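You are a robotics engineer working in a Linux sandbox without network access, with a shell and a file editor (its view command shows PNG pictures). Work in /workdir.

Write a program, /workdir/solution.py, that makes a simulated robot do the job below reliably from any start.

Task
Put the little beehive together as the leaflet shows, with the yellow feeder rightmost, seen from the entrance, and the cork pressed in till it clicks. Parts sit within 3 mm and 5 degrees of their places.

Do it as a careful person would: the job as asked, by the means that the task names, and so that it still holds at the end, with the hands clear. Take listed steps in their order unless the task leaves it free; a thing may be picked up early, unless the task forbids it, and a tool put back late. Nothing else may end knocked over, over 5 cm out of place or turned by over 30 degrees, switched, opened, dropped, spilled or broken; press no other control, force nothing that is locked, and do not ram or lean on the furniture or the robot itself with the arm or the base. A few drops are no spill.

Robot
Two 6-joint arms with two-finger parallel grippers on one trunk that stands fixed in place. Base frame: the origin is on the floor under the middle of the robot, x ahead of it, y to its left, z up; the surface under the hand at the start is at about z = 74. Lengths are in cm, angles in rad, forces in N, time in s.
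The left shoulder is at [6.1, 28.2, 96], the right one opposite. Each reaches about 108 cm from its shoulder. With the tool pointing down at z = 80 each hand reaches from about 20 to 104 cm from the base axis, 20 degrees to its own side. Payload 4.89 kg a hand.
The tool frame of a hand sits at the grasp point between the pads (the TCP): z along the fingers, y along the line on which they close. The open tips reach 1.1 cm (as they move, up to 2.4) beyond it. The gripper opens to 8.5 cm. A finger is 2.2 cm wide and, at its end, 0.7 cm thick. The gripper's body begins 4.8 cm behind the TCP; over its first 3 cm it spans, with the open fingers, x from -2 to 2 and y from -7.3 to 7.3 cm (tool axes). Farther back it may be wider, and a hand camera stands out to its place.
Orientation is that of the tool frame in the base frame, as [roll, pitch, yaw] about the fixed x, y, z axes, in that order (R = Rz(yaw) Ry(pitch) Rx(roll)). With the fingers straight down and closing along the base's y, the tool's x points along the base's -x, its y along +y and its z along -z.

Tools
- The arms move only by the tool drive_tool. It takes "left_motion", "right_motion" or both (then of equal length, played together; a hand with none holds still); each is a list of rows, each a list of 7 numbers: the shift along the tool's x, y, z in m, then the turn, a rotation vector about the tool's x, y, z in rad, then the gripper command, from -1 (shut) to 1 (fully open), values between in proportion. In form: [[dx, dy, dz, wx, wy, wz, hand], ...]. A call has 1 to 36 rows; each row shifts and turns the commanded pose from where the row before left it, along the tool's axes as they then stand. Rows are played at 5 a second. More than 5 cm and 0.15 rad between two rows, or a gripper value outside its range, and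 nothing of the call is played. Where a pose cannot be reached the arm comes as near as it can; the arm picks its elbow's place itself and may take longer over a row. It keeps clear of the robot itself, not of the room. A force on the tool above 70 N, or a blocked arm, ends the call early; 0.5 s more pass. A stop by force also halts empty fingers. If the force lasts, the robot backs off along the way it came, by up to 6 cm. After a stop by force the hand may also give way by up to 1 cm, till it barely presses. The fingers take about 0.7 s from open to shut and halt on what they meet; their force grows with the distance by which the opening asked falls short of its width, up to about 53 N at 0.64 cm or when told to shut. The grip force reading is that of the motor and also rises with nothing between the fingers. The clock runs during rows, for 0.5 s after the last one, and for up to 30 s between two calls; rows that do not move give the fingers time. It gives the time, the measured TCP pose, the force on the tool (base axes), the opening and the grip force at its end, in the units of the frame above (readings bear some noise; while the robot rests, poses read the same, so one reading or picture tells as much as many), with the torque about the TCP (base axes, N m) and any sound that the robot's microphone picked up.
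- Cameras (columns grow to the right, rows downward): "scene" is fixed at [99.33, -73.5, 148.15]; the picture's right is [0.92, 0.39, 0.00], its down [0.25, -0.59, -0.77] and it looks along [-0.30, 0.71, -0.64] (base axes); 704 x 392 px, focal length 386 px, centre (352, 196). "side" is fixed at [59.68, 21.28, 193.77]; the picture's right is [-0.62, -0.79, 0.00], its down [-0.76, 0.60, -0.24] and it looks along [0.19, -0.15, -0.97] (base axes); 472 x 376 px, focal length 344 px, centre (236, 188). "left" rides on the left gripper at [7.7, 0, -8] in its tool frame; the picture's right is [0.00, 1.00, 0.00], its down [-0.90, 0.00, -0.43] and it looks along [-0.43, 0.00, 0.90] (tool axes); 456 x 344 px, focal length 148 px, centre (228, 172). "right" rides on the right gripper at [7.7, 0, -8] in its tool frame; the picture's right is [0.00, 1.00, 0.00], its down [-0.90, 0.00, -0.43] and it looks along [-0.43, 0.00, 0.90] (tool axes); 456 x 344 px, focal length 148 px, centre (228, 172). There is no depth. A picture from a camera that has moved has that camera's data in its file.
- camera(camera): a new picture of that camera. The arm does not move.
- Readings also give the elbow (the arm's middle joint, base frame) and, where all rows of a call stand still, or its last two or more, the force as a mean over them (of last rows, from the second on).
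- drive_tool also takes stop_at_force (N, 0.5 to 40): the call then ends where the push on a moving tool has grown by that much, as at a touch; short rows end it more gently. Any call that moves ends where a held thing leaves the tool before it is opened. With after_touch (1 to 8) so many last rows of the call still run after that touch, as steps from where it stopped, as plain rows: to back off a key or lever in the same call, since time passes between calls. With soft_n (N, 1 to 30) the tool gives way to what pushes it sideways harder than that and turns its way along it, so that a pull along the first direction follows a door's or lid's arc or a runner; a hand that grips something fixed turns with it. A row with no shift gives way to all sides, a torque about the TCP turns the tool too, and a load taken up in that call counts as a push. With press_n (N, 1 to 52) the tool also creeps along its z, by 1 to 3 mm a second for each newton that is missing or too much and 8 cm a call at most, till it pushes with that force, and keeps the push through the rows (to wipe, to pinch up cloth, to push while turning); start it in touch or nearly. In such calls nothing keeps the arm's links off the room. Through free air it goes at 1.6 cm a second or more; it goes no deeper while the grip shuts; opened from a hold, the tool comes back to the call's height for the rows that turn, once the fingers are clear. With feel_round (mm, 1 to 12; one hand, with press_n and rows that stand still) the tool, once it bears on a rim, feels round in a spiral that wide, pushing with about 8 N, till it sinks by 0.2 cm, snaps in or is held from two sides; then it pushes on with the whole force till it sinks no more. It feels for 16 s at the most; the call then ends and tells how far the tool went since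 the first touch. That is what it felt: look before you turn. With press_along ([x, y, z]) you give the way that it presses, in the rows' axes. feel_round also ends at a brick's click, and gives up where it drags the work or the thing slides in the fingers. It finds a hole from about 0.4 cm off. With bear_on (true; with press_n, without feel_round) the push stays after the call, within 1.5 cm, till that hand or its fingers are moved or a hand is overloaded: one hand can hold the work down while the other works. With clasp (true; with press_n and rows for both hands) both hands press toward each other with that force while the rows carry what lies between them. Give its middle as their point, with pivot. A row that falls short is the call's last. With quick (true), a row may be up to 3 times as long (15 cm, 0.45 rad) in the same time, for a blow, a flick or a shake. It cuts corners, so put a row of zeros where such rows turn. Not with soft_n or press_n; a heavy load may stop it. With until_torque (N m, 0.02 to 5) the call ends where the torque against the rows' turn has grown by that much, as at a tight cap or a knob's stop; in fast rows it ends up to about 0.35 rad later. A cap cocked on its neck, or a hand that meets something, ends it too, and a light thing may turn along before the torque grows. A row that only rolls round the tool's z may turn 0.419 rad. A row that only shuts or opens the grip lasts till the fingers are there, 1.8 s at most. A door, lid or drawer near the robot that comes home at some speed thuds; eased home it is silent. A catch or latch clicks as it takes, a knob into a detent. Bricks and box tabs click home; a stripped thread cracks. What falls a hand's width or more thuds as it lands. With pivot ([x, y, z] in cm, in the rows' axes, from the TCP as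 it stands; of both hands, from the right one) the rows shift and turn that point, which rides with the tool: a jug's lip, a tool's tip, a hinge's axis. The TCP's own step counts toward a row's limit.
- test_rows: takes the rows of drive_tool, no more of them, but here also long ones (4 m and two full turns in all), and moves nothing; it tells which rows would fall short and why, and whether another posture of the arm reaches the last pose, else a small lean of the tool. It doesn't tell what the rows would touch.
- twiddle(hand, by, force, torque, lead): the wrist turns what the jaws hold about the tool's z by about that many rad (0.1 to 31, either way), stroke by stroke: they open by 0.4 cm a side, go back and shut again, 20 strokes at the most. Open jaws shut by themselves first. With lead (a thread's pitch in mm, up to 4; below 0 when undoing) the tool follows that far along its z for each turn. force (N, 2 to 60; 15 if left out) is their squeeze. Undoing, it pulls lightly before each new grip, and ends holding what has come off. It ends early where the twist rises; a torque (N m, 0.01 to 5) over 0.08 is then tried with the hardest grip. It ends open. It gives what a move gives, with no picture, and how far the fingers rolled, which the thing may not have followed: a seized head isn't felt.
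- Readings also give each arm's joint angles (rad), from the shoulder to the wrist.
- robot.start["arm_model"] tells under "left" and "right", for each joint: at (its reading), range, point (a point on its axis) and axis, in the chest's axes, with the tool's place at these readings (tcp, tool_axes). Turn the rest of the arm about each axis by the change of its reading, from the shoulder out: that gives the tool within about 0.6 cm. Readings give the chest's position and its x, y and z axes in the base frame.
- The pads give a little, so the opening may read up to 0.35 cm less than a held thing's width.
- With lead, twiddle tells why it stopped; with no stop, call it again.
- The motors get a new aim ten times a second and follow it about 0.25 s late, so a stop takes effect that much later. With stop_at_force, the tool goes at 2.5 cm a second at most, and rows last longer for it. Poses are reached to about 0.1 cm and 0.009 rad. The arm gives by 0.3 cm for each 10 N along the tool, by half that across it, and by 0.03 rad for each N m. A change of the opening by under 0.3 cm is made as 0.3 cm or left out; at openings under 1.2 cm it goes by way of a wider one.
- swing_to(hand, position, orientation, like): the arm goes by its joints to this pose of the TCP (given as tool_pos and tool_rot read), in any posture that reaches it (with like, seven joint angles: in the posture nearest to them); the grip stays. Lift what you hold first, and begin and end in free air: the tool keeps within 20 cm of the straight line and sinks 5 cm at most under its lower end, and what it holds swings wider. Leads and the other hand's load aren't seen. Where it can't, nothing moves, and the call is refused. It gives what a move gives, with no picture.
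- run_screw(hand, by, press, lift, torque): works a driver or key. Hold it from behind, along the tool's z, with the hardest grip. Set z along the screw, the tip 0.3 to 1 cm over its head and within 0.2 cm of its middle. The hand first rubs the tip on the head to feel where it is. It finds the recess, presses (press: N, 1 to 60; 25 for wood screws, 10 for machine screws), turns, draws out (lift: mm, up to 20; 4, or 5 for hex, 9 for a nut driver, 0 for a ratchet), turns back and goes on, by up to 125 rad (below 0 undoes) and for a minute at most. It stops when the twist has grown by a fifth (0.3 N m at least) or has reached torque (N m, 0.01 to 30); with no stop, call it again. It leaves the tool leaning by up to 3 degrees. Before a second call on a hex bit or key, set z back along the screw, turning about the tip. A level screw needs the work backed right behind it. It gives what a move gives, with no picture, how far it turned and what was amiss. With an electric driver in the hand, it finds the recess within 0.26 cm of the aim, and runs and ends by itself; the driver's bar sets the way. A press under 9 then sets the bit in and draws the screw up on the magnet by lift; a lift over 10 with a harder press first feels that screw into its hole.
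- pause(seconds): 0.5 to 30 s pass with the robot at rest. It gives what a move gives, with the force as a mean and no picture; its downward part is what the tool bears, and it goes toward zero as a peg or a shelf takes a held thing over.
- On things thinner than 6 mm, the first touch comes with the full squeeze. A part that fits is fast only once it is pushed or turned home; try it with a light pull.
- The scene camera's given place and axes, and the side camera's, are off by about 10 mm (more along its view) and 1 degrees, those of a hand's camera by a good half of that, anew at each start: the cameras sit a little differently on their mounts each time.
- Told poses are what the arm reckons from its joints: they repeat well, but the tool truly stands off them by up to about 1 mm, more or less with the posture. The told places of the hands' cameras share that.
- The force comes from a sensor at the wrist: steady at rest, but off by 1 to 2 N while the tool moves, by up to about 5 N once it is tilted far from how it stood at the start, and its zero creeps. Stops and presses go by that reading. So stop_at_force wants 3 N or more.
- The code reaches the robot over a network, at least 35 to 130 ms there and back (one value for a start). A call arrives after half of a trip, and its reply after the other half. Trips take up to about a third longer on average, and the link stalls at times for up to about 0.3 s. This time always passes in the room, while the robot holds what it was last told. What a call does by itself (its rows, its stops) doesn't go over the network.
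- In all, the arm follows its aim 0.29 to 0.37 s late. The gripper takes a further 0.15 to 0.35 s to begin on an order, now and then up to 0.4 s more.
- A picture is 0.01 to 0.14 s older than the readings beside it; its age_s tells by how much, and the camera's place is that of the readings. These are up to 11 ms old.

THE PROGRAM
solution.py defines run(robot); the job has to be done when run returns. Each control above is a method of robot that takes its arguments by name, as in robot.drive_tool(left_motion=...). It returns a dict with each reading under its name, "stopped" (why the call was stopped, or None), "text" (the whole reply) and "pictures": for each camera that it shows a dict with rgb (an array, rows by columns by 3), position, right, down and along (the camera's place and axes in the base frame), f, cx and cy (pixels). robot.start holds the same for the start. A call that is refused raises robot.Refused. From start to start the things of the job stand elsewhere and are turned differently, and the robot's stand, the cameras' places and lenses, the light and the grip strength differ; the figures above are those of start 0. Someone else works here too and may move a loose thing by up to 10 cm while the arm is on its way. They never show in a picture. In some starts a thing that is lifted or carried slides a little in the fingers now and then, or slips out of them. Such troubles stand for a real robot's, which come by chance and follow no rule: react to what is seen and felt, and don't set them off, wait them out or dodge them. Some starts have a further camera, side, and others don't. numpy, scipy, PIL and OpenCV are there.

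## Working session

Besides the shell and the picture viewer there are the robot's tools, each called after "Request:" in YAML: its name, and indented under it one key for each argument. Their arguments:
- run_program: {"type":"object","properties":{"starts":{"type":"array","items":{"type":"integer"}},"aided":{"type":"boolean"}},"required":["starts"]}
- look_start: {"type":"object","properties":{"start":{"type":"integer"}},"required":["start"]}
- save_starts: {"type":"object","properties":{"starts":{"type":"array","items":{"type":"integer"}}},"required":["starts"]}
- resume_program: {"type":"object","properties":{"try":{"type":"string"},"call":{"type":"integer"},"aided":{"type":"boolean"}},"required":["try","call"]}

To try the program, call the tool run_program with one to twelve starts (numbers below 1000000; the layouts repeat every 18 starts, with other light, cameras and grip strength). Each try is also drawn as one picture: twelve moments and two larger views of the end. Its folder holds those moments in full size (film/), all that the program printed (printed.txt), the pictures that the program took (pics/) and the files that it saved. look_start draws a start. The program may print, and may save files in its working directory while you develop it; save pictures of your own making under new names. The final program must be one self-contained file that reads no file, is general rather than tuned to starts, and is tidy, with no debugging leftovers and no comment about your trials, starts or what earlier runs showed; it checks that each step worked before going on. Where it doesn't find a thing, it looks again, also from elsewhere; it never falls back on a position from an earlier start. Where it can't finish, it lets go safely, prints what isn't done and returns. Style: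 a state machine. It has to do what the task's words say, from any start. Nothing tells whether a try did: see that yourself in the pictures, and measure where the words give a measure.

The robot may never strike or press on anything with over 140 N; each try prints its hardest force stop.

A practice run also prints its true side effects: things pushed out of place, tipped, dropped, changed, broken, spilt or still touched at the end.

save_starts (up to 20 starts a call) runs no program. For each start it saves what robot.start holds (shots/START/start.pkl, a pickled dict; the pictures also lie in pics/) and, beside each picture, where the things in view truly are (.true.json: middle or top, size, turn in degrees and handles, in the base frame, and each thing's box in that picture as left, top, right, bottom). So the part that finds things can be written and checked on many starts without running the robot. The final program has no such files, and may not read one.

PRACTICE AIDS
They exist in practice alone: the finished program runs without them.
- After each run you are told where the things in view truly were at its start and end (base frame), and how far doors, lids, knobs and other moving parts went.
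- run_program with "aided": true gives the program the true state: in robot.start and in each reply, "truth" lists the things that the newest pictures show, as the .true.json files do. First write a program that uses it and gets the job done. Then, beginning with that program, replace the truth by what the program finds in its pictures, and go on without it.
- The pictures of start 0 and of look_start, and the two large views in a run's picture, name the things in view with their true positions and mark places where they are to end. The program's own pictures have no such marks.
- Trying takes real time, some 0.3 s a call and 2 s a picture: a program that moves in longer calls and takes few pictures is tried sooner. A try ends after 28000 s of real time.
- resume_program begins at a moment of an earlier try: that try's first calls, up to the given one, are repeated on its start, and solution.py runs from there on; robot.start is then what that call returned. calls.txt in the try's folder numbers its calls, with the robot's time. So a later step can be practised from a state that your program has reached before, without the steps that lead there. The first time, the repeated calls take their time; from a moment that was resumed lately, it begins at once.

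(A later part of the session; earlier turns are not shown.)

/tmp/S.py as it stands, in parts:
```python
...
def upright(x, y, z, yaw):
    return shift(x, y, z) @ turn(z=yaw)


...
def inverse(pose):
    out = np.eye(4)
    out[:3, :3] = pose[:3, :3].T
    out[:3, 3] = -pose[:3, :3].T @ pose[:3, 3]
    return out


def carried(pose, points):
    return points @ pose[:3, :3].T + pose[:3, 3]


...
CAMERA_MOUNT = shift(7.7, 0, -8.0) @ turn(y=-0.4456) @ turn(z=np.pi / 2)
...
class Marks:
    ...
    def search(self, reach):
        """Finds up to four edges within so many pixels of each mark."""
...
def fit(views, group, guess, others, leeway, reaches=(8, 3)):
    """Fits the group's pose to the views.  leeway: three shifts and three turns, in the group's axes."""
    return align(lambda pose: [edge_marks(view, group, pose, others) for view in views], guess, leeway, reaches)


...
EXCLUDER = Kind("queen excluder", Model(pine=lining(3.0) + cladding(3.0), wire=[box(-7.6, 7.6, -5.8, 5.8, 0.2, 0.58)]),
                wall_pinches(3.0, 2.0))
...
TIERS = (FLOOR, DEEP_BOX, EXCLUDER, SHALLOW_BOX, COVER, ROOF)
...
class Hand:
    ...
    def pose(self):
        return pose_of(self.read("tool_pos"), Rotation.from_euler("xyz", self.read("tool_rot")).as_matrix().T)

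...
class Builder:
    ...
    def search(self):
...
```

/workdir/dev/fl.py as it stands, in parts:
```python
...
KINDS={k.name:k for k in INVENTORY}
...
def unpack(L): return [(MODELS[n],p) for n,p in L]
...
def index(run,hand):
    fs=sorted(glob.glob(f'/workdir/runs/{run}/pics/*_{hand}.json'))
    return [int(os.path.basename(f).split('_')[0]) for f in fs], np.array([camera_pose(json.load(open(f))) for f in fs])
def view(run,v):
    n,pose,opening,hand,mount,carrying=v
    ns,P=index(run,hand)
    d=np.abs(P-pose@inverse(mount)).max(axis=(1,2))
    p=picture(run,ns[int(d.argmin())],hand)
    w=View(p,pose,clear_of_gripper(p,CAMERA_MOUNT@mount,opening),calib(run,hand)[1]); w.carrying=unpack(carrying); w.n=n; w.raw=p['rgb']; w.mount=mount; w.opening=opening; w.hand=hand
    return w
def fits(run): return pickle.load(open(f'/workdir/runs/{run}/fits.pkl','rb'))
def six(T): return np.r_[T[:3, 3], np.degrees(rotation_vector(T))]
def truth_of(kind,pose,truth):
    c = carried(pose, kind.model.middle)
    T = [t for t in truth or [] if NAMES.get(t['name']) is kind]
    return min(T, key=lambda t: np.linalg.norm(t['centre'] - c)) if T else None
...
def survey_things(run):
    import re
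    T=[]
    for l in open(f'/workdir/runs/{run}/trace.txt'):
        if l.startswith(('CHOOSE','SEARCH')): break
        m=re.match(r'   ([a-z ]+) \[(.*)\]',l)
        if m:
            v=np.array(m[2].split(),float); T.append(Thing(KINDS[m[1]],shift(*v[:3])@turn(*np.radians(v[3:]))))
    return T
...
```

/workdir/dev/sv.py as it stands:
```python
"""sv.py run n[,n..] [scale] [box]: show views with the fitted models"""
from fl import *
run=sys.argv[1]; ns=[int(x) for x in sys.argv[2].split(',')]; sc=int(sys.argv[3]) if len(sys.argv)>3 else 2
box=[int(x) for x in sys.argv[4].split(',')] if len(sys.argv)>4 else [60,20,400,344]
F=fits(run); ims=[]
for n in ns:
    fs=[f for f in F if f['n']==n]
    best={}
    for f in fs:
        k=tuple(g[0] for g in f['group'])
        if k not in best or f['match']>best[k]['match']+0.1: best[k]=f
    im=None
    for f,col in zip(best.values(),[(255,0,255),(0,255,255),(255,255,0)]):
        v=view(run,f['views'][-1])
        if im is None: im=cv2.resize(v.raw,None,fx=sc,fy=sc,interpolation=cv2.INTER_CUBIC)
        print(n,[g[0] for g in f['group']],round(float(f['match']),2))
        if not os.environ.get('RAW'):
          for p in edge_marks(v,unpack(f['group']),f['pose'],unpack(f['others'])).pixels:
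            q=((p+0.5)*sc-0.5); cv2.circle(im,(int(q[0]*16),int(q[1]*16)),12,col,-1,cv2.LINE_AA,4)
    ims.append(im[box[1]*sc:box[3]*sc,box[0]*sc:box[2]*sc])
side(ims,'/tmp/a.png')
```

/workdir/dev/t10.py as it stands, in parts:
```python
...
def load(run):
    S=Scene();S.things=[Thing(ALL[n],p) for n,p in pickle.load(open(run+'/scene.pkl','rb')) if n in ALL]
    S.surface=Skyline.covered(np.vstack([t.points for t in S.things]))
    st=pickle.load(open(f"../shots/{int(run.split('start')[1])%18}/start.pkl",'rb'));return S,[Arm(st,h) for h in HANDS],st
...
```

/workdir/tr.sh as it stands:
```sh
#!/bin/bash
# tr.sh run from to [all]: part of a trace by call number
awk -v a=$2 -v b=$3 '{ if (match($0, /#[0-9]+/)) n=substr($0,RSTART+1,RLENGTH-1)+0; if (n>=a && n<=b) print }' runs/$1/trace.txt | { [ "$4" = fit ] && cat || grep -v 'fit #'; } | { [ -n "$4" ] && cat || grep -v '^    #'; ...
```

```bash
cd /workdir && export OMP_NUM_THREADS=1 OPENBLAS_NUM_THREADS=1; ./tr.sh 012_start36 192 212 all | grep '#' | cut -c1-130; cd dev; python - <<'E'
from fl import *
for f in fits('012_start36'):
    if f['n'] in (199,204,210,216,222) and f['reaches']==(3,2) and f['group'][0][0]=='queen excluder':
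        print(f['n'],six(f['pose']),[(t['name'][:6],t['centre'],t['tilt'],t['foot_top_z']) for t in f['truth'] if t['name'] in ('queen excluder','deep hive box')])
E
python sv.py 012_start36 204 2 0,0,456,344
```

```text
 #192 t317 l rows 10 sf4 [72.25, 24.45, 77.46] w 2.96 F [0.0, 0.2, 0.2] T [-0.02, -0.02, 0.01]
 #194 t319 l rows 2 [72.25, 24.44, 77.47] w 1.21 F [0.0, 0.2, 0.0] T [-0.05, -0.05, 0.01]
 #195 t323 l rows 16 sf14 [72.18, 24.48, 83.92] w 1.21 F [0.2, 0.4, -1.1] T [-0.15, 0.01, -0.02]
CARRY #196 real 533
 #197 t327 l rows 15 [82.09, 6.32, 94.25] w 1.21 F [0.2, 0.1, -1.2] T [-0.05, 0.11, 0.01]
 #199 t329 l rows 3 [76.93, 9.24, 94.04] w 1.21 F [0.2, -0.4, -1.0] T [0.03, 0.08, 0.0]
SEAT #199 real 540
 #201 t330 l rows 2 sf5.0 [76.97, 9.15, 94.01] w 1.21 F [0.2, 0.4, -1.2] T [-0.07, 0.09, 0.02]
 #202 t332 l rows 5 sf5.0 [76.86, 9.22, 92.4] w 1.21 F [0.4, 0.4, -0.9] T [-0.07, 0.1, 0.02]
 #203 t334 l rows 9 sf5.0 [76.87, 9.19, 91.73] w 1.21 F [0.5, 0.0, 0.3] T [-0.04, 0.1, -0.01]  TOUCH
 #205 t336 l rows 4 sf14 [76.84, 9.22, 92.64] w 1.21 F [-0.1, -0.1, -1.5] T [-0.02, 0.04, 0.0]
 #207 t337 l rows 2 sf5.0 [76.93, 9.04, 92.64] w 1.21 F [-0.2, 0.3, -1.4] T [-0.06, 0.03, -0.01]
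 #208 t339 l rows 10 sf5.0 [76.91, 9.06, 91.75] w 1.21 F [0.9, 0.0, 0.5] T [-0.08, 0.12, 0.04]  TOUCH
 #210 t341 l rows 4 sf14 [76.93, 9.02, 92.63] w 1.21 F [0.4, 0.2, -1.3] T [-0.04, 0.12, 0.01]
 #212 t342 l rows 2 sf5.0 [76.87, 9.36, 92.66] w 1.21 F [-0.1, 0.3, -1.5] T [-0.07, 0.04, 0.01]
204 [ 83.29   9.89  88.56  -0.27   0.24 -84.82] [('deep h', [83.4, 9.9, 83.0], 0, [77.2, 88.8]), ('queen ', [83.3, 10.0, 89.9], 1, [88.3, 91.6])]
216 [ 83.37   9.95  89.44  -0.12   0.28 -84.74] [('deep h', [83.4, 9.9, 83.0], 0, [77.2, 88.8]), ('queen ', [83.4, 10.0, 90.8], 1, [89.1, 92.5])]
204 ['queen excluder'] 0.58
204 ['deep box', 'deep frame', 'deep frame', 'feeder', 'deep frame'] 0.0
```

View /tmp/a.png

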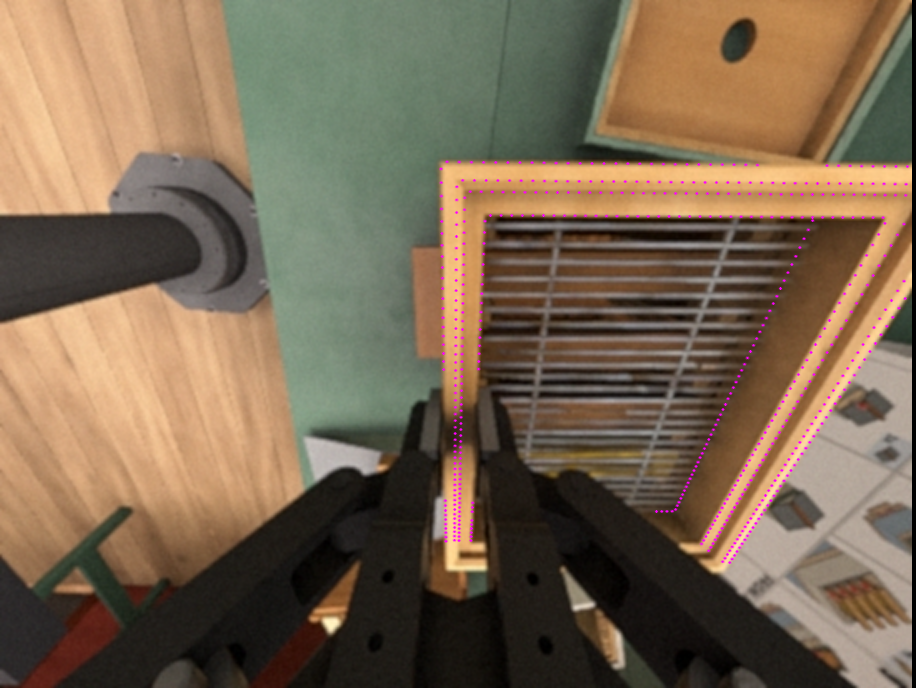

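```bash
cd /workdir && export OMP_NUM_THREADS=1 OPENBLAS_NUM_THREADS=1; cat > dev/lows.py <<'E'
"""lows.py run from to: estimated against true offsets from the goal at each lowering"""
import sys,re
run,a,b=sys.argv[1],int(sys.argv[2]),int(sys.argv[3]); n=0; out=[]; low=None
for l in open(f'/workdir/runs/{run}/trace.txt'):
    m=re.search(r'#(\d+)',l)
    if m: n=int(m[1])
    if a<=n<=b:
        l=re.sub(r' +',' ',l.strip())
        if l.startswith('lower'): low=l[10:]
        if l.startswith('hold'): hold=l
        if l.startswith('hive'): hive=l[l.index('err'):]
        if l.startswith('misfit') and low: print(n,low,'|',l[7:],'|',hold[5:],'|',hive); low=None
E
python dev/lows.py 012_start37 200 240 | cut -c1-200;  python dev/lows.py 012_start37 310 330 | cut -c1-200; echo; python dev/lows.py 012_start41 125 165 | cut -c1-200; grep "== deep frame" runs/012_start41/trace.txt | cut -c1-250 | sed -e 's/Pinch(\(.*\), heading=\(....\)[0-9]*, width.*drawback=[0-9.]*)/\1 h\2/'
```

```text
206  [0. 0.] -> 0.29 | aside 0.05 proud 0.38 | [-0.07 0.08 -0.43 2.12 0.04 0.02] err [ 0.03 -0.1 0.14] yaw 0.2 tilt 0.4/1 | err [ 0.03 -0.05 0.08] yaw 0.1 tilt 0.1/0
212  [0.14 0. ] -> 0.44 | aside 0.12 proud 0.42 | [-0.06 0.11 -0.37 1.86 0.02 0.09] err [ 0.04 -0.06 0.11] yaw 0.1 tilt 0.3/2 | err [ 0.03 -0.05 0.08] yaw 0.1 tilt 0.1/0
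218  [-0.14 0. ] -> 0.30 | aside 0.13 proud 0.36 | [-0.08 0.08 -0.39 2.06 0.08 0.08] err [ 0.05 -0.08 0.14] yaw 0.1 tilt 0.3/1 | err [ 0.03 -0.05 0.08] yaw 0.1 tilt 0.1/0
223  [0. 0.14] -> 0.35 | aside 0.12 proud 0.37 | [-0.03 0.13 -0.44 2.23 0.14 0.04] err [ 0.04 -0.04 0.18] yaw 0.2 tilt 0.1/2 | err [ 0.03 -0.05 0.08] yaw 0.1 tilt 0.1/0
228  [ 0. -0.14] -> 0.31 | aside 0.09 proud 0.35 | [-0.07 0.11 -0.42 2.24 0.11 0.06] err [ 0.02 -0.05 0.13] yaw 0.3 tilt 0.3/1 | err [ 0.03 -0.05 0.08] yaw 0.1 tilt 0.1/0
234  [0.28 0. ] -> 0.72 | aside 0.31 proud 0.79 | [-0.06 0.06 -0.35 1.9 -0. 0. ] err [ 0. -0.07 0.12] yaw 0.1 tilt 0.7/2 | err [ 0.03 -0.05 0.08] yaw 0.1 tilt 0.1/0
240  [-0.28 0. ] -> 0.23 | aside 0.19 proud 0.38 | [-0.06 0.08 -0.43 2.33 0.22 -0.02] err [ 0.03 -0.11 0.22] yaw 0.2 tilt 0.6/1 | err [ 0.03 -0.05 0.08] yaw 0.1 tilt 0.1/0
313  [0. 0.] -> 0.43 | aside 0.10 proud 0.48 | [-0.14 -0.03 -0.42 -2.34 -0.51 0.25] err [ 0.11 -0.04 0.26] yaw 0.6 tilt 0.2/2 | err [ 0.01 -0.04 0.08] yaw -0.5 tilt 0.0/0
319  [0.14 0. ] -> 0.49 | aside 0.15 proud 0.50 | [-0.15 -0.03 -0.43 -2.5 -0.64 0.33] err [0.12 0.03 0.29] yaw 0.2 tilt 0.2/2 | err [ 0.05 -0.02 0.07] yaw -0.5 tilt 0.0/0
324  [-0.14 0. ] -> 0.87 | aside 2.64 proud 0.94 | [-0.06 -0.02 -0.44 -2.63 -0.64 0.23] err [ 0.02 -0.02 0.21] yaw 0.6 tilt 1.9/0 | err [-0.03 0.1 0.27] yaw -0.2 tilt 0.6/0
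330  [0. 0.14] -> 0.40 | aside 0.15 proud 0.45 | [-0.09 -0.03 -0.51 -2.87 -0.64 0.31] err [0.08 0.04 0.32] yaw 0.3 tilt 0.3/2 | err [-0.02 0.04 0.17] yaw 0.1 tilt 0.1/0

129  [0. 0.14] -> 0.50 | aside 0.18 proud 0.53 | [ 0.22 0.04 -0.19 0.18 0.32 -0.06] err [-0.01 0.11 0.37] yaw 0.3 tilt 0.5/0 | err [-0.07 -0.11 -0.02] yaw 0.4 tilt 0.0/0
135  [0. 0.28] -> 0.54 | aside 0.18 proud 1.47 | [ 0.24 0.04 -1.09 0.18 0.66 -0.07] err [-0.07 -0.02 1.31] yaw 0.3 tilt 0.4/1 | err [-0.06 -0.06 -0.03] yaw -0.3 tilt 0.0/0
140  [0. 0.] -> 1.47 | aside 0.06 proud 1.50 | [ 0.3 0.05 -1.07 0.21 0.49 -0.11] err [0.06 0.03 1.33] yaw -0.1 tilt 0.5/1 | err [-0.04 -0.06 -0.04] yaw -0.3 tilt 0.0/0
146  [0.14 0.14] -> 0.64 | aside 0.16 proud 0.69 | [ 0.17 0.07 -0.37 0.27 0.54 -0.12] err [0.05 0.02 0.52] yaw 0.6 tilt 0.4/0 | err [-0.01 -0.16 -0.03] yaw -0.4 tilt 0.0/0
152  [-0.14 0.14] -> 0.72 | aside 0.09 proud 0.72 | [ 0.13 0.08 -0.38 0.29 0.64 -0.12] err [ 0.08 -0.05 0.59] yaw 0.4 tilt 0.3/1 | err [-0.06 -0.07 -0.01] yaw 0.3 tilt 0.0/0
158  [0. 0.42] -> 0.73 | aside 0.14 proud 0.71 | [ 0.06 0.08 -0.39 0.29 0.82 -0.07] err [-0.01 -0.06 0.6 ] yaw 0.5 tilt 0.2/0 | err [-0.07 -0.04 -0.09] yaw 0.4 tilt 0.1/0
164  [ 0. -0.14] -> 0.60 | aside 0.09 proud 0.66 | [ 0.12 0.09 -0.38 0.31 0.65 -0.06] err [ 0.08 -0.04 0.54] yaw 0.5 tilt 0.3/0 | err [-0.05 -0.16 -0.01] yaw 0.4 tilt 0.0/0
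== deep frame at [68.52 24.71 75.74  0.62 -2.24  9.59] right lean 10 cant 0 Pinch(x=0, y=0, bottom=8.8, heading=0, width=1.8, openings=(3.4, 2.8, 2.2), drawback=0.5) open 2.8/2.2 cost 1.6 -> hive [79.49 -9.81 78.36 -0.   -0.    0.08] attempt 1
== deep frame at [ 95.91 -15.97  73.93   0.02  -0.01 -45.47] right lean 10 cant 0 Pinch(x=0, y=-1.8, bottom=8.8, heading=0, width=1.8, openings=(3.4, 2.8, 2.2), drawback=0.8599999999999999) open 3.4/2.2 cost 1.9 -> hive [79.14 -9.64 78.18 -0.01 -0.02
== deep frame at [76.51 25.82 75.56 -0.04 -0.05  9.35] left lean 10 cant 0 Pinch(x=0, y=0, bottom=8.3, heading=0, width=1.8, openings=(3.4, 2.8, 2.2), drawback=0.0) open 2.8/2.2 cost 1.2 -> hive [75.83 -9.65 78.15 -0.02  0.01  0.7 ] attempt 1
== deep frame at [80.93 26.6  75.82  0.09 -0.54  9.32] left lean 10 cant 0 Pinch(x=0, y=0, bottom=8.3, heading=0, width=1.8, openings=(3.4, 2.8, 2.2), drawback=0.0) open 3.4/2.2 cost 0.7 -> hive [72.48 -9.61 78.4  -0.03 -0.16  0.7 ] attempt 1
```

```bash
cd /workdir && ./tr.sh 012_start41 98 130 fit | grep -v '^ #\|hive' | cut -c1-130 | head -75
```

```text
CHECK #99 real 395
 fit #103 n2 match 0.62 3 moved [ 0.09 0.05 0.01 0. 0. -0.18]
 fit #103 n2 match 0.61 12 moved [ 0.1 0.05 0.01 0. 0. -0.18]
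 fit #103 n2 match 0.79 3 moved [-0. 0.02 0.06 0.05 -0.26 0.37]
 fit #103 n2 match 0.79 12 moved [-0. 0.02 0.06 0.06 -0.26 0.37]
 misfit aside 0.03 proud 0.10
 CHECKED deep box m 0.79 0.79 aside 0.03 proud 0.10 OK err [ 0.14 -0.02 0.16] yaw 0.1 tilt 0.0/0
CHOOSE #103 real 398
== deep frame at [68.52 24.71 75.74 0.62 -2.24 9.59] right lean 10 cant 0 Pinch(x=0, y=0, bottom=8.8, heading=0, width=1.8, openin
APPROACH #103 real 399
 fit #107 n1 match 0.87 3 moved [-0.18 -0.02 -0.05 -0.12 -0.08 -0.1 ]
 fit #107 n1 match 0.87 12 moved [-0.18 -0.02 -0.05 -0.12 -0.07 -0.1 ]
 fit #107 n1 match 0.98 3 moved [-0. -0. -0. 0. -0.08 0.05]
 fit #107 n1 match 0.98 12 moved [-0.02 -0. -0. 0. -0. 0.08]
 locate deep frame True err [ 0. -0.08 -0.06] yaw 0.4 tilt 0.2/0
GRASP #107 real 406
 fit #110 n1 match 0.83 3 moved [ 0. 0.01 -0.04 -0.04 -0.04 0.03]
 fit #110 n1 match 0.84 12 moved [ 0.01 0.01 -0.04 -0.04 -0.07 0.03]
 fit #110 n1 match 0.94 3 moved [-0. -0. -0.01 0. -0.06 0.07]
 fit #110 n1 match 0.94 12 moved [-0.01 -0. -0.01 0. -0.01 0.08]
 locate deep frame True err [ 0.01 -0.07 -0.06] yaw 0.4 tilt 0.1/0
 fit #113 n1 match 0.88 3 moved [ 0.01 -0. -0.01 0.02 0.06 -0.1 ]
 fit #113 n1 match 0.89 12 moved [ 0.01 -0.01 -0.09 0.03 0.05 -0.06]
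 fit #113 n1 match 0.92 12 moved [ 0.03 -0.05 -0.12 -0. -0. -0.01]
 hold [ 0.01 0.02 -0.02 0.05 0.3 0.11] err [-0.02 -0.11 -0.05] yaw -0.4 tilt 0.2/0
CARRY #113 real 417
 fit #115 n1 match 0.79 3 moved [-0. 0. -0. 0. -0.01 0.06]
 fit #115 n1 match 0.57 12 moved [-0.01 -0. -0.24 0. -0.04 0.04]
 fit #115 n1 match 0.55 12 moved [-0.02 -0.06 -0.3 0. -0. 0.03]
 hold [ 0.01 0.02 -0.01 0.05 0.3 0.05] err [-0.03 -0.16 -0.11] yaw 0.1 tilt 0.3/1
 fit #115 n1 match 0.83 3 moved [-0.17 -0.06 -0.23 -0. 0. 0.39]
 fit #115 n1 match 0.83 12 moved [-0.17 -0.06 -0.23 -0. 0. 0.4 ]
SEAT #116 real 422
 fit #117 n1 match 0.59 3 moved [-0. 0. 0.01 -0.02 -0.02 0.03]
 fit #117 n1 match 0.58 12 moved [-0.01 0. 0.02 -0.02 -0.03 0.04]
 fit #117 n1 match 0.86 12 moved [-0.03 0.19 0.21 -0.01 -0. 0.04]
 hold [ 0.23 -0.01 -0.19 0.05 0.29 0.01] err [-0.06 0.07 0.09] yaw 0.2 tilt 0.2/0
 fit #117 n1 match 0.85 3 moved [ 0.02 -0.03 0.01 0.01 0.01 -0.04]
 fit #117 n1 match 0.85 12 moved [ 0.02 -0.03 0.01 0.01 0.01 -0.04]
 lower 2.8 -> 2.75
 fit #120 n1 match 0.75 3 moved [ 0.01 -0.01 -0.02 0.06 0.06 0.04]
 fit #120 n1 match 0.77 12 moved [ 0.01 -0.01 -0.09 0.05 0.03 0.02]
 fit #120 n1 match 0.78 12 moved [ 0.06 -0.02 -0.1 -0. -0. -0.02]
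 hold [ 0.21 0.01 -0.17 0.12 0.35 -0.03] err [0.03 0.03 0.17] yaw -0.3 tilt 0.3/0
 fit #120 n1 match 0.87 3 moved [-0.02 -0. 0.02 -0.01 -0.01 0.07]
 fit #120 n1 match 0.87 12 moved [-0.02 -0. 0.02 -0.01 -0.01 0.07]
 lower -0.5 [0. 0.] -> 1.53
 fit #123 n1 match 0.76 3 moved [-0. 0.02 0.01 -0.12 -0.02 -0.01]
 fit #123 n1 match 0.76 12 moved [-0. 0.02 0.05 -0.12 -0.02 -0.01]
 fit #123 n1 match 0.80 12 moved [-0.02 0.08 0.1 0. 0. 0.01]
 hold [ 0.26 0.01 -0.17 0.1 0.23 -0.02] err [0. 0.15 0.11] yaw 0.2 tilt 0.5/1
 fit #123 n1 match 0.88 3 moved [-0.04 0.01 -0. 0.01 -0.01 -0.03]
 fit #123 n1 match 0.88 12 moved [-0.04 0.01 -0. 0.01 -0.01 -0.03]
 misfit aside 0.03 proud 1.59
 fit #125 n1 match 0.75 3 moved [ 0.01 0.01 0.01 -0.07 0.03 0.02]
 fit #125 n1 match 0.76 12 moved [ 0.01 0.01 0.04 -0.07 0.04 0.03]
 fit #125 n1 match 0.75 12 moved [ 0.04 0.04 0.06 0. 0. -0. ]
 hold [ 0.28 0.02 -0.18 0.14 0.17 -0.03] err [0. 0.16 0.12] yaw 0.2 tilt 0.6/1
 fit #125 n1 match 0.88 3 moved [ 0.02 0. -0. -0.01 -0.01 -0.03]
 fit #125 n1 match 0.88 12 moved [ 0.02 0. -0. -0.01 -0.01 -0.03]
 lower -0.5 [0. 0.14] -> 0.50
 fit #129 n1 match 0.59 3 moved [ 0.01 -0.03 0. 0.16 0.04 0.03]
 fit #129 n1 match 0.59 12 moved [ 0. -0.02 -0.23 0.12 0.02 0.01]
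 fit #129 n1 match 0.77 12 moved [ 0.03 -0.13 -0.33 -0. 0. -0.03]
 hold [ 0.22 0.04 -0.19 0.18 0.32 -0.06] err [-0.01 0.11 0.37] yaw 0.3 tilt 0.5/0
 fit #129 n1 match 0.88 3 moved [-0.01 0. 0.02 0.01 -0.02 -0.04]
 fit #129 n1 match 0.88 12 moved [-0.01 0. 0.02 0.01 -0.02 -0.04]
 misfit aside 0.18 proud 0.53
```

```bash
cd /workdir/dev && export OMP_NUM_THREADS=1 OPENBLAS_NUM_THREADS=1; cat >> fl.py <<'E'
def holds(run):
    """sequences of look_holding fits, one list per grasp: (kind, pinch, lean, [fit...], hive errs)"""
    import re
    F=fits(run); by={}
    for f in F: by.setdefault(f['n'],[]).append(f)
    seqs=[]; n=0
    for l in open(f'/workdir/runs/{run}/trace.txt'):
        m=re.search(r'#(\d+)',l)
        if m: n=int(m[1])
        m=re.match(r'== (.*) at .* lean (\d+) .*Pinch\(x=([-\d.]+), y=([-\d.]+), bottom=([\d.]+), heading=(?:np.float64\()?([\d.]+)',l)
        if m: cur=dict(kind=KINDS[m[1]],lean=int(m[2]),pinch=[float(m[k]) for k in (3,4,5,6)],looks=[]); seqs.append(cur)
        if l.startswith('      hold'): cur['looks'].append(dict(f=by[n][0],hive=None,n=n))
        if l.startswith('      hive') and cur['looks'] and cur['looks'][-1]['n']==n and 'err' in l:
            cur['looks'][-1]['hive']=np.array(re.search(r'err \[(.*?)\]',l)[1].split(),float)
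    return [s for s in seqs if s['looks']]
E
cat > t30.py <<'E'
from fl import *
res={}
SCH={'old':None,'fixed':(.003,.003,.003,.0003,.0003,.0003),'sag':(.003,.003,.003,.0003,.05,.003),'sag+':(.01,.03,.003,.002,.05,.005)}
for s in sys.argv[1:]:
    run=f'012_start{s}'
    for q in holds(run):
        kind=q['kind']
        if kind not in TIERS: continue
        x,y,b,h=q['pinch']; P=upright(x,y,b+0.7,h)
        views=[view(run,L['f']['views'][0]) for L in q['looks'][:4]]
        tools=[v.pose@inverse(CAMERA_MOUNT@v.mount) for v in views]
        for name,lee in SCH.items():
            hold=inverse(tools[0])@q['looks'][0]['f']['guess']
            for k,(L,v,tool) in enumerate(zip(q['looks'],views,tools)):
                f=L['f']
                if lee is None: pose=f['pose']; m=f['match']
                else:
                    r=fit([v],[(kind.model,inverse(P))],tool@hold@P,unpack(f['others']),lee,(10,4,2)); pose=r.pose@inverse(P); hold=inverse(tool)@pose; m=r.match
                t=truth_of(kind,pose,f['truth'])
                if t and k==2:
                    e=carried(pose,kind.model.middle)-t['centre']; R=(pose@P)[:3,:3]
                    pts=carried(pose,kind.model.points)[:,2]
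                    res.setdefault((kind.name,name),[]).append([*(e@R),np.ptp(pts)-np.diff(t['foot_top_z'])[0],m])
pickle.dump(res,open(f'/tmp/r{sys.argv[1]}.pkl','wb'))
E
(python t30.py 36 37 38 40 41 & python t30.py 42 43 44 46 39; wait); python - <<'E'
import pickle,numpy as np
np.set_printoptions(precision=2,suppress=True)
a,b=[pickle.load(open(f'/tmp/r{s}.pkl','rb')) for s in (36,42)]
for k in sorted(set(a)|set(b)):
    v=np.array(a.get(k,[])+b.get(k,[])); print(k,len(v),'mean',v.mean(0),'sd',v.std(0))
E
```

```text
('deep box', 'fixed') 10 mean [ 0.01 -0.    0.1   0.03  0.67] sd [0.07 0.05 0.07 0.05 0.12]
('deep box', 'old') 10 mean [-0.   -0.02  0.07  0.01  0.75] sd [0.08 0.05 0.06 0.06 0.06]
('deep box', 'sag') 10 mean [ 0.01 -0.01  0.08  0.01  0.7 ] sd [0.06 0.05 0.07 0.06 0.1 ]
('deep box', 'sag+') 10 mean [ 0.   -0.02  0.08  0.02  0.74] sd [0.06 0.05 0.07 0.05 0.07]
('inner cover', 'fixed') 10 mean [0.01 0.02 0.11 0.02 0.62] sd [0.05 0.06 0.08 0.1  0.1 ]
('inner cover', 'old') 10 mean [-0.    0.04  0.07 -0.04  0.7 ] sd [0.07 0.07 0.06 0.08 0.04]
('inner cover', 'sag') 10 mean [0.01 0.02 0.08 0.   0.68] sd [0.06 0.06 0.07 0.06 0.05]
('inner cover', 'sag+') 10 mean [ 0.    0.03  0.07 -0.    0.7 ] sd [0.07 0.06 0.06 0.07 0.04]
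('queen excluder', 'fixed') 14 mean [-0.01  0.02  0.07  0.02  0.57] sd [0.06 0.06 0.07 0.07 0.09]
('queen excluder', 'old') 14 mean [ 0.02  0.01  0.09 -0.03  0.64] sd [0.07 0.06 0.1  0.08 0.05]
('queen excluder', 'sag') 14 mean [-0.    0.02  0.05 -0.03  0.6 ] sd [0.06 0.06 0.07 0.08 0.06]
('queen excluder', 'sag+') 14 mean [ 0.02  0.01  0.05 -0.03  0.64] sd [0.07 0.05 0.07 0.06 0.05]
('roof', 'fixed') 9 mean [ 0.01 -0.06  0.   -0.04  0.73] sd [0.07 0.09 0.09 0.05 0.1 ]
('roof', 'old') 9 mean [ 0.   -0.06  0.01 -0.04  0.79] sd [0.05 0.09 0.09 0.05 0.09]
('roof', 'sag') 9 mean [ 0.01 -0.06  0.   -0.03  0.74] sd [0.07 0.09 0.09 0.05 0.11]
('roof', 'sag+') 9 mean [ 0.   -0.06  0.   -0.04  0.78] sd [0.05 0.09 0.09 0.05 0.09]
('shallow box', 'fixed') 10 mean [0.03 0.02 0.02 0.01 0.53] sd [0.04 0.11 0.07 0.05 0.08]
('shallow box', 'old') 10 mean [0.02 0.02 0.   0.02 0.58] sd [0.04 0.1  0.08 0.05 0.07]
('shallow box', 'sag') 10 mean [0.03 0.01 0.   0.   0.56] sd [0.04 0.1  0.08 0.06 0.08]
('shallow box', 'sag+') 10 mean [0.03 0.01 0.   0.01 0.6 ] sd [0.04 0.11 0.08 0.06 0.06]
```

```bash
cd /workdir/dev && export OMP_NUM_THREADS=1 OPENBLAS_NUM_THREADS=1; cat > t31.py <<'E'
from fl import *
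SCH={'old':None,'fixed':(.003,.003,.003,.0003,.0003,.0003),'sag+':(.01,.03,.003,.002,.05,.005)}
for s in (36,37):
    run=f'012_start{s}'
    for q in holds(run):
        kind=q['kind']
        if kind is not EXCLUDER or len(q['looks'])<8: continue
        x,y,b,h=q['pinch']; P=upright(x,y,b+0.7,h)
        views=[view(run,L['f']['views'][0]) for L in q['looks'][:9]]
        tools=[v.pose@inverse(CAMERA_MOUNT@v.mount) for v in views]
        for name,lee in SCH.items():
            hold=h0=inverse(tools[0])@q['looks'][0]['f']['guess']; o=[]
            for k,(L,v,tool) in enumerate(zip(q['looks'],views,tools)):
                f=L['f']
                if lee is None: pose=f['pose']; m=f['match']
                else:
                    r=fit([v],[(kind.model,inverse(P))],tool@hold@P,unpack(f['others']),lee,(10,4,2)); pose=r.pose@inverse(P); hold=inverse(tool)@pose; m=r.match
                t=truth_of(kind,pose,f['truth'])
                if t and k in (0,2,3,8):
                    e=carried(pose,kind.model.middle)-t['centre']; pts=carried(pose,kind.model.points)[:,2]
                    o.append(f"ez {e[2]:.2f} dh {np.ptp(pts)-3:.2f}/{np.diff(t['foot_top_z'])[0]-3:.1f} sag {six(inverse(tool@h0@P)@pose@P)[4]:.1f} m{m:.2f}")
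            print(s,name,' | '.join(o))
E
python t31.py
```

```text
36 old ez 0.10 dh 0.27/0.1 sag 0.7 m0.58 | ez 0.12 dh 0.15/0.2 sag 1.6 m0.59 | ez 0.16 dh 0.08/0.3 sag 1.7 m0.58 | ez 0.14 dh 0.09/0.4 sag 2.1 m0.58
36 fixed ez 0.18 dh 0.10/0.1 sag 0.0 m0.27 | ez 0.15 dh 0.27/0.2 sag 0.0 m0.34 | ez 0.21 dh 0.33/0.3 sag 0.0 m0.35 | ez 0.20 dh 0.48/0.4 sag 0.0 m0.38
36 sag+ ez 0.11 dh 0.24/0.1 sag 0.6 m0.58 | ez 0.05 dh 0.09/0.2 sag 0.9 m0.58 | ez 0.09 dh 0.09/0.3 sag 1.1 m0.58 | ez 0.05 dh 0.14/0.4 sag 1.4 m0.57
37 old ez 0.10 dh 0.26/0.1 sag -1.1 m0.62 | ez 0.18 dh 0.14/0.3 sag -1.6 m0.63 | ez 0.14 dh 0.14/0.3 sag -2.0 m0.65 | ez 0.23 dh 0.13/0.4 sag -2.1 m0.65
37 fixed ez 0.10 dh 0.03/0.1 sag 0.0 m0.47 | ez 0.16 dh 0.35/0.3 sag 0.0 m0.49 | ez 0.08 dh 0.40/0.3 sag 0.0 m0.50 | ez 0.21 dh 0.47/0.4 sag 0.0 m0.52
37 sag+ ez 0.03 dh 0.16/0.1 sag -0.6 m0.65 | ez 0.08 dh 0.20/0.3 sag -0.7 m0.63 | ez -0.01 dh 0.22/0.3 sag -0.8 m0.65 | ez 0.10 dh 0.25/0.4 sag -0.9 m0.65
37 old ez -0.04 dh 0.16/0.1 sag 0.3 m0.65 | ez 0.27 dh 0.19/0.3 sag 2.1 m0.57 | ez 0.26 dh 0.08/0.4 sag 2.3 m0.61 | ez 0.24 dh 0.50/0.1 sag 2.8 m0.58
37 fixed ez -0.05 dh 0.09/0.1 sag 0.0 m0.51 | ez 0.06 dh 0.38/0.3 sag 0.1 m0.50 | ez 0.04 dh 0.51/0.4 sag 0.1 m0.51 | ez -0.03 dh 0.14/0.1 sag 0.3 m0.49
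37 sag+ ez -0.06 dh 0.11/0.1 sag 0.1 m0.64 | ez 0.05 dh 0.30/0.3 sag 0.2 m0.58 | ez 0.03 dh 0.42/0.4 sag 0.4 m0.61 | ez -0.02 dh 0.07/0.1 sag 0.7 m0.58
```

```bash
cd /workdir && ./tr.sh 012_start44 140 151 fit | grep -v '^ #' | cut -c1-130 | tail -14; echo; ./tr.sh 012_start46 120 126 fit | cut -c1-150 | tail -22; ./tr.sh 012_start46 197 197 fit | cut -c1-130; ./tr.sh 012_start46 405 420 all | cut -c1-150; ./tr.sh 012_start36 473 473 fit | cut -c1-130
```

```text
 fit #145 n1 match 0.72 12 moved [-0.01 -0. -0. -0.03 -0.06 0.05]
 hive [ 82.83 -5.57 74.07 0.07 0.02 -89.2 ] err [-0.07 -0.08 0.12] yaw -0.2 tilt 0.1/0
 misfit aside 0.04 proud -0.02
CHECK #147 real 361
 fit #151 n2 match 0.75 3 moved [ 0. 0.03 -0.02 0.03 -0.09 -0.03]
 fit #151 n2 match 0.76 12 moved [ 0. 0.03 -0.02 0.03 -0.09 -0.03]
 hive [ 82.81 -5.56 74.05 0.05 0.1 -89.24] err [-0.09 -0.07 0.1 ] yaw -0.2 tilt 0.1/0
 fit #151 n2 match 0.68 3 moved [-0.02 0.08 0. -0.08 -0.18 0.05]
 fit #151 n2 match 0.81 12 moved [-0.95 0.29 0.15 1.17 5.35 0.04]
 misfit aside 0.53 proud 0.33
 CHECKED deep frame m 0.68 0.81 aside 0.53 proud 0.33 BAD err [-0.15 -0.42 0.23] yaw -0.2 tilt 5.4/0
CHOOSE #151 real 364
== deep frame at [82.56 -8.27 78.45 -3.23 5.06 90.73] right lean 10 cant 0 Pinch(x=0, y=0, bottom=8.3, heading=0, width=1.8, openi
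APPROACH #151 real 364

 fit #121 n2 match 0.80 12 moved [ 0.02 -0.01 0.01 -0.06 -0.06 0.05]
 hive [ 80.45 0.44 74.08 0.09 -0. -91.62] err [0.04 0.13 0.13] yaw 0.4 tilt 0.1/0
 fit #121 n2 match 0.78 3 moved [-0.01 -0.08 0.01 0.06 -0.13 -0.02]
 fit #121 n2 match 0.78 12 moved [ 0.07 -0.13 0.04 -0.23 -0.58 0.08]
 misfit aside 0.09 proud 0.02
 CHECKED deep frame m 0.78 0.78 aside 0.09 proud 0.02 OK err [-0.01 0.08 0.14] yaw 0.4 tilt 0.1/0
CHOOSE #121 real 316
== deep frame at [65.63 36.49 74.91 -1.76 -0.02 2.3 ] left lean 10 cant 0 Pinch(x=0, y=0, bottom=8.3, heading=0, width=1.8, openings=(3.4, 2.8, 2.2), 
APPROACH #121 real 317
 #122 t202 l rows 14 [65.7, 36.41, 90.14] w 2.16 F [-0.4, -0.7, 0.4] T [0.09, -0.07, 0.0]
 fit #123 n1 match 0.57 3 moved [ 0.02 -0.03 0.02 0.01 0. -0.4 ]
 fit #123 n1 match 0.57 12 moved [ 0.02 -0.03 0.02 0. -0. -0.45]
 locate deep frame True err [ 0.05 -0.94 -0.78] yaw -0.1 tilt 0.0/0
GRASP #123 real 319
 #124 t203 l rows 2 [65.67, 36.05, 90.15] w 2.16 F [0.9, 0.3, 0.6] T [-0.06, 0.12, 0.04]
 #125 t206 l rows 11 sf4 [65.66, 35.96, 85.76] w 2.16 F [-0.3, 0.4, 1.1] T [-0.08, -0.07, 0.01]
 fit #126 n1 match 0.22 3 moved [ 0.1 0.08 0.01 -0.02 0.02 0.06]
 fit #126 n1 match 0.22 12 moved [ 0.11 0.11 0. -0. 0. 0.12]
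 fit #126 n1 match 0.92 5 moved [-0. 0. -0. 0. 0.01 -0.01]
 locate deep frame True err [-0.09 0.14 0.03] yaw -0.3 tilt 0.7/0
 TROUBLE Trouble("the deep frame wasn't between the fingers")
RECOVER #126 real 323
 fit #197 n1 match 0.56 3 moved [-0.03 -0.03 -0.06 -0.05 -0.16 -0.01]
 fit #197 n1 match 0.56 12 moved [-0.02 -0.03 -0.07 -0.07 -0.23 -0.02]
 fit #197 n1 match 0.56 12 moved [-0.02 -0.03 -0.07 -0.07 -0.23 -0.02]
 hold [-0.1 0.04 0.08 -0.13 -0.28 -0.12] err [0.12 0.04 0.03] yaw 0.4 tilt 0.5/0
 fit #197 n1 match 0.43 3 moved [0. 0.04 0. 0.03 0. 0.08]
 fit #197 n1 match 0.39 12 moved [ 0.15 0.04 0. 0.04 -0. 0.02]
 TROUBLE Trouble("the hive isn't seen where it stood")
RECOVER #197 real 441
 hold [ 0.05 0. 0.02 0. -0.16 -0. ] err [0.22 0.27 0.03] yaw -71.3 tilt 0.3/0
 hive [ 80.45 0.45 74.04 0.03 -0.01 -91.68] err [0.04 0.04 0.04] yaw 0.3 tilt 0.0/0
 #406 t646 r rows 3 [79.29, -0.6, 107.35] w 2.99 F [0.2, -2.9, -1.0] T [0.38, -0.03, 0.23]
PRESS #406 real 728
 hold [ 0.05 0. 0.02 0. -0.15 -0. ] err [0.28 0.24 0.01] yaw -71.7 tilt 0.2/0
 hive [ 80.39 0.45 74.06 0. 0. -91.62] err [-0.01 0.05 0.06] yaw 0.4 tilt 0.0/0
 #408 t647 r rows 2 sf5.0 [79.29, -0.59, 107.35] w 2.99 F [0.3, -3.0, -1.1] T [0.4, -0.01, 0.24]
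 #409 t650 r rows 10 sf5.0 [79.36, -0.57, 103.43] w 2.99 F [0.5, -3.5, -0.7] T [0.42, 0.02, 0.29]
 #410 t651 r rows 9 sf5.0 [79.37, -0.5, 103.21] w 2.99 F [0.3, -3.0, 0.1] T [0.42, -0.07, 0.26]  TOUCH
 lower -0.5 -> 0.82
 #411 t655 r rows 15 {'press_n': 52.0, 'press_along': [0.6465093113803378, 0.00808104886602315, 0.7628632950586536]} [79.36, -0.48, 102.42] w 2.99 F [
 #412 t658 r rows 2 [79.33, -0.48, 101.72] w 5.41 F [0.7, -1.3, 40.5] T [0.52, -0.24, 0.32]
 #413 t659 r rows 2 [79.53, -0.53, 103.96] w 4.89 F [0.3, -3.5, -1.0] T [0.44, -0.03, 0.26]  the held thing left the tool; the commanded pose is now t
 TROUBLE Trouble(' the held thing left the tool; the commanded pose is now the measured one')
RECOVER #413 real 752
 #414 t661 r rows 6 sf14 [79.5, -0.54, 105.98] w 4.89 F [0.1, -3.6, -0.8] T [0.43, -0.03, 0.25]
CHOOSE #414 real 753
== cork at [80.64 0.69 98.83 1.94 -2.8 -1.31] right lean 10 cant 0 Pinch(x=0, y=0, bottom=1.1, heading=np.float64(1.9634954084936207), width=3.0, open
APPROACH #414 real 754
 #415 t663 r rows 6 [80.07, 0.41, 105.96] w 4.89 F [0.3, -0.8, -1.1] T [0.13, 0.0, 0.03]
 locate cork True err [ 0.21 0.15 -0.12] yaw -72.4 tilt 3.2/0
GRASP #416 real 756
 #417 t664 r rows 2 [79.89, 0.24, 106.05] w 4.89 F [0.4, -1.0, -0.5] T [0.14, 0.03, 0.03]
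 #418 t667 r rows 10 sf4 [79.9, 0.24, 102.33] w 4.89 F [0.2, -0.7, -0.2] T [0.1, 0.0, 0.04]
 locate cork True err [ 0.2 0.11 -0.12] yaw -72.3 tilt 2.4/0
 #420 t669 r rows 2 [79.9, 0.23, 102.36] w 2.99 F [0.6, -1.6, -0.1] T [0.19, 0.02, 0.05]
 misfit aside 0.04 proud 0.09
PRESS #420 real 761
 fit #473 n2 match 0.30 3 moved [-0.08 0.01 -0. 0. 0.01 0.13]
 fit #473 n2 match 0.35 12 moved [ 0.03 -0.15 -0. -0. -0. -0.61]
 TROUBLE Trouble("the hive isn't seen where it stood")
RECOVER #473 real 907
CHOOSE #473 real 907
== inner cover at [ 83.44 9.88 98.58 -0.02 -0.02 -84.46] left lean 0 cant 0 Pinch(x=-8.2, y=0, bottom=1.3, heading=0, width=1.2, o
APPROACH #473 real 907
```

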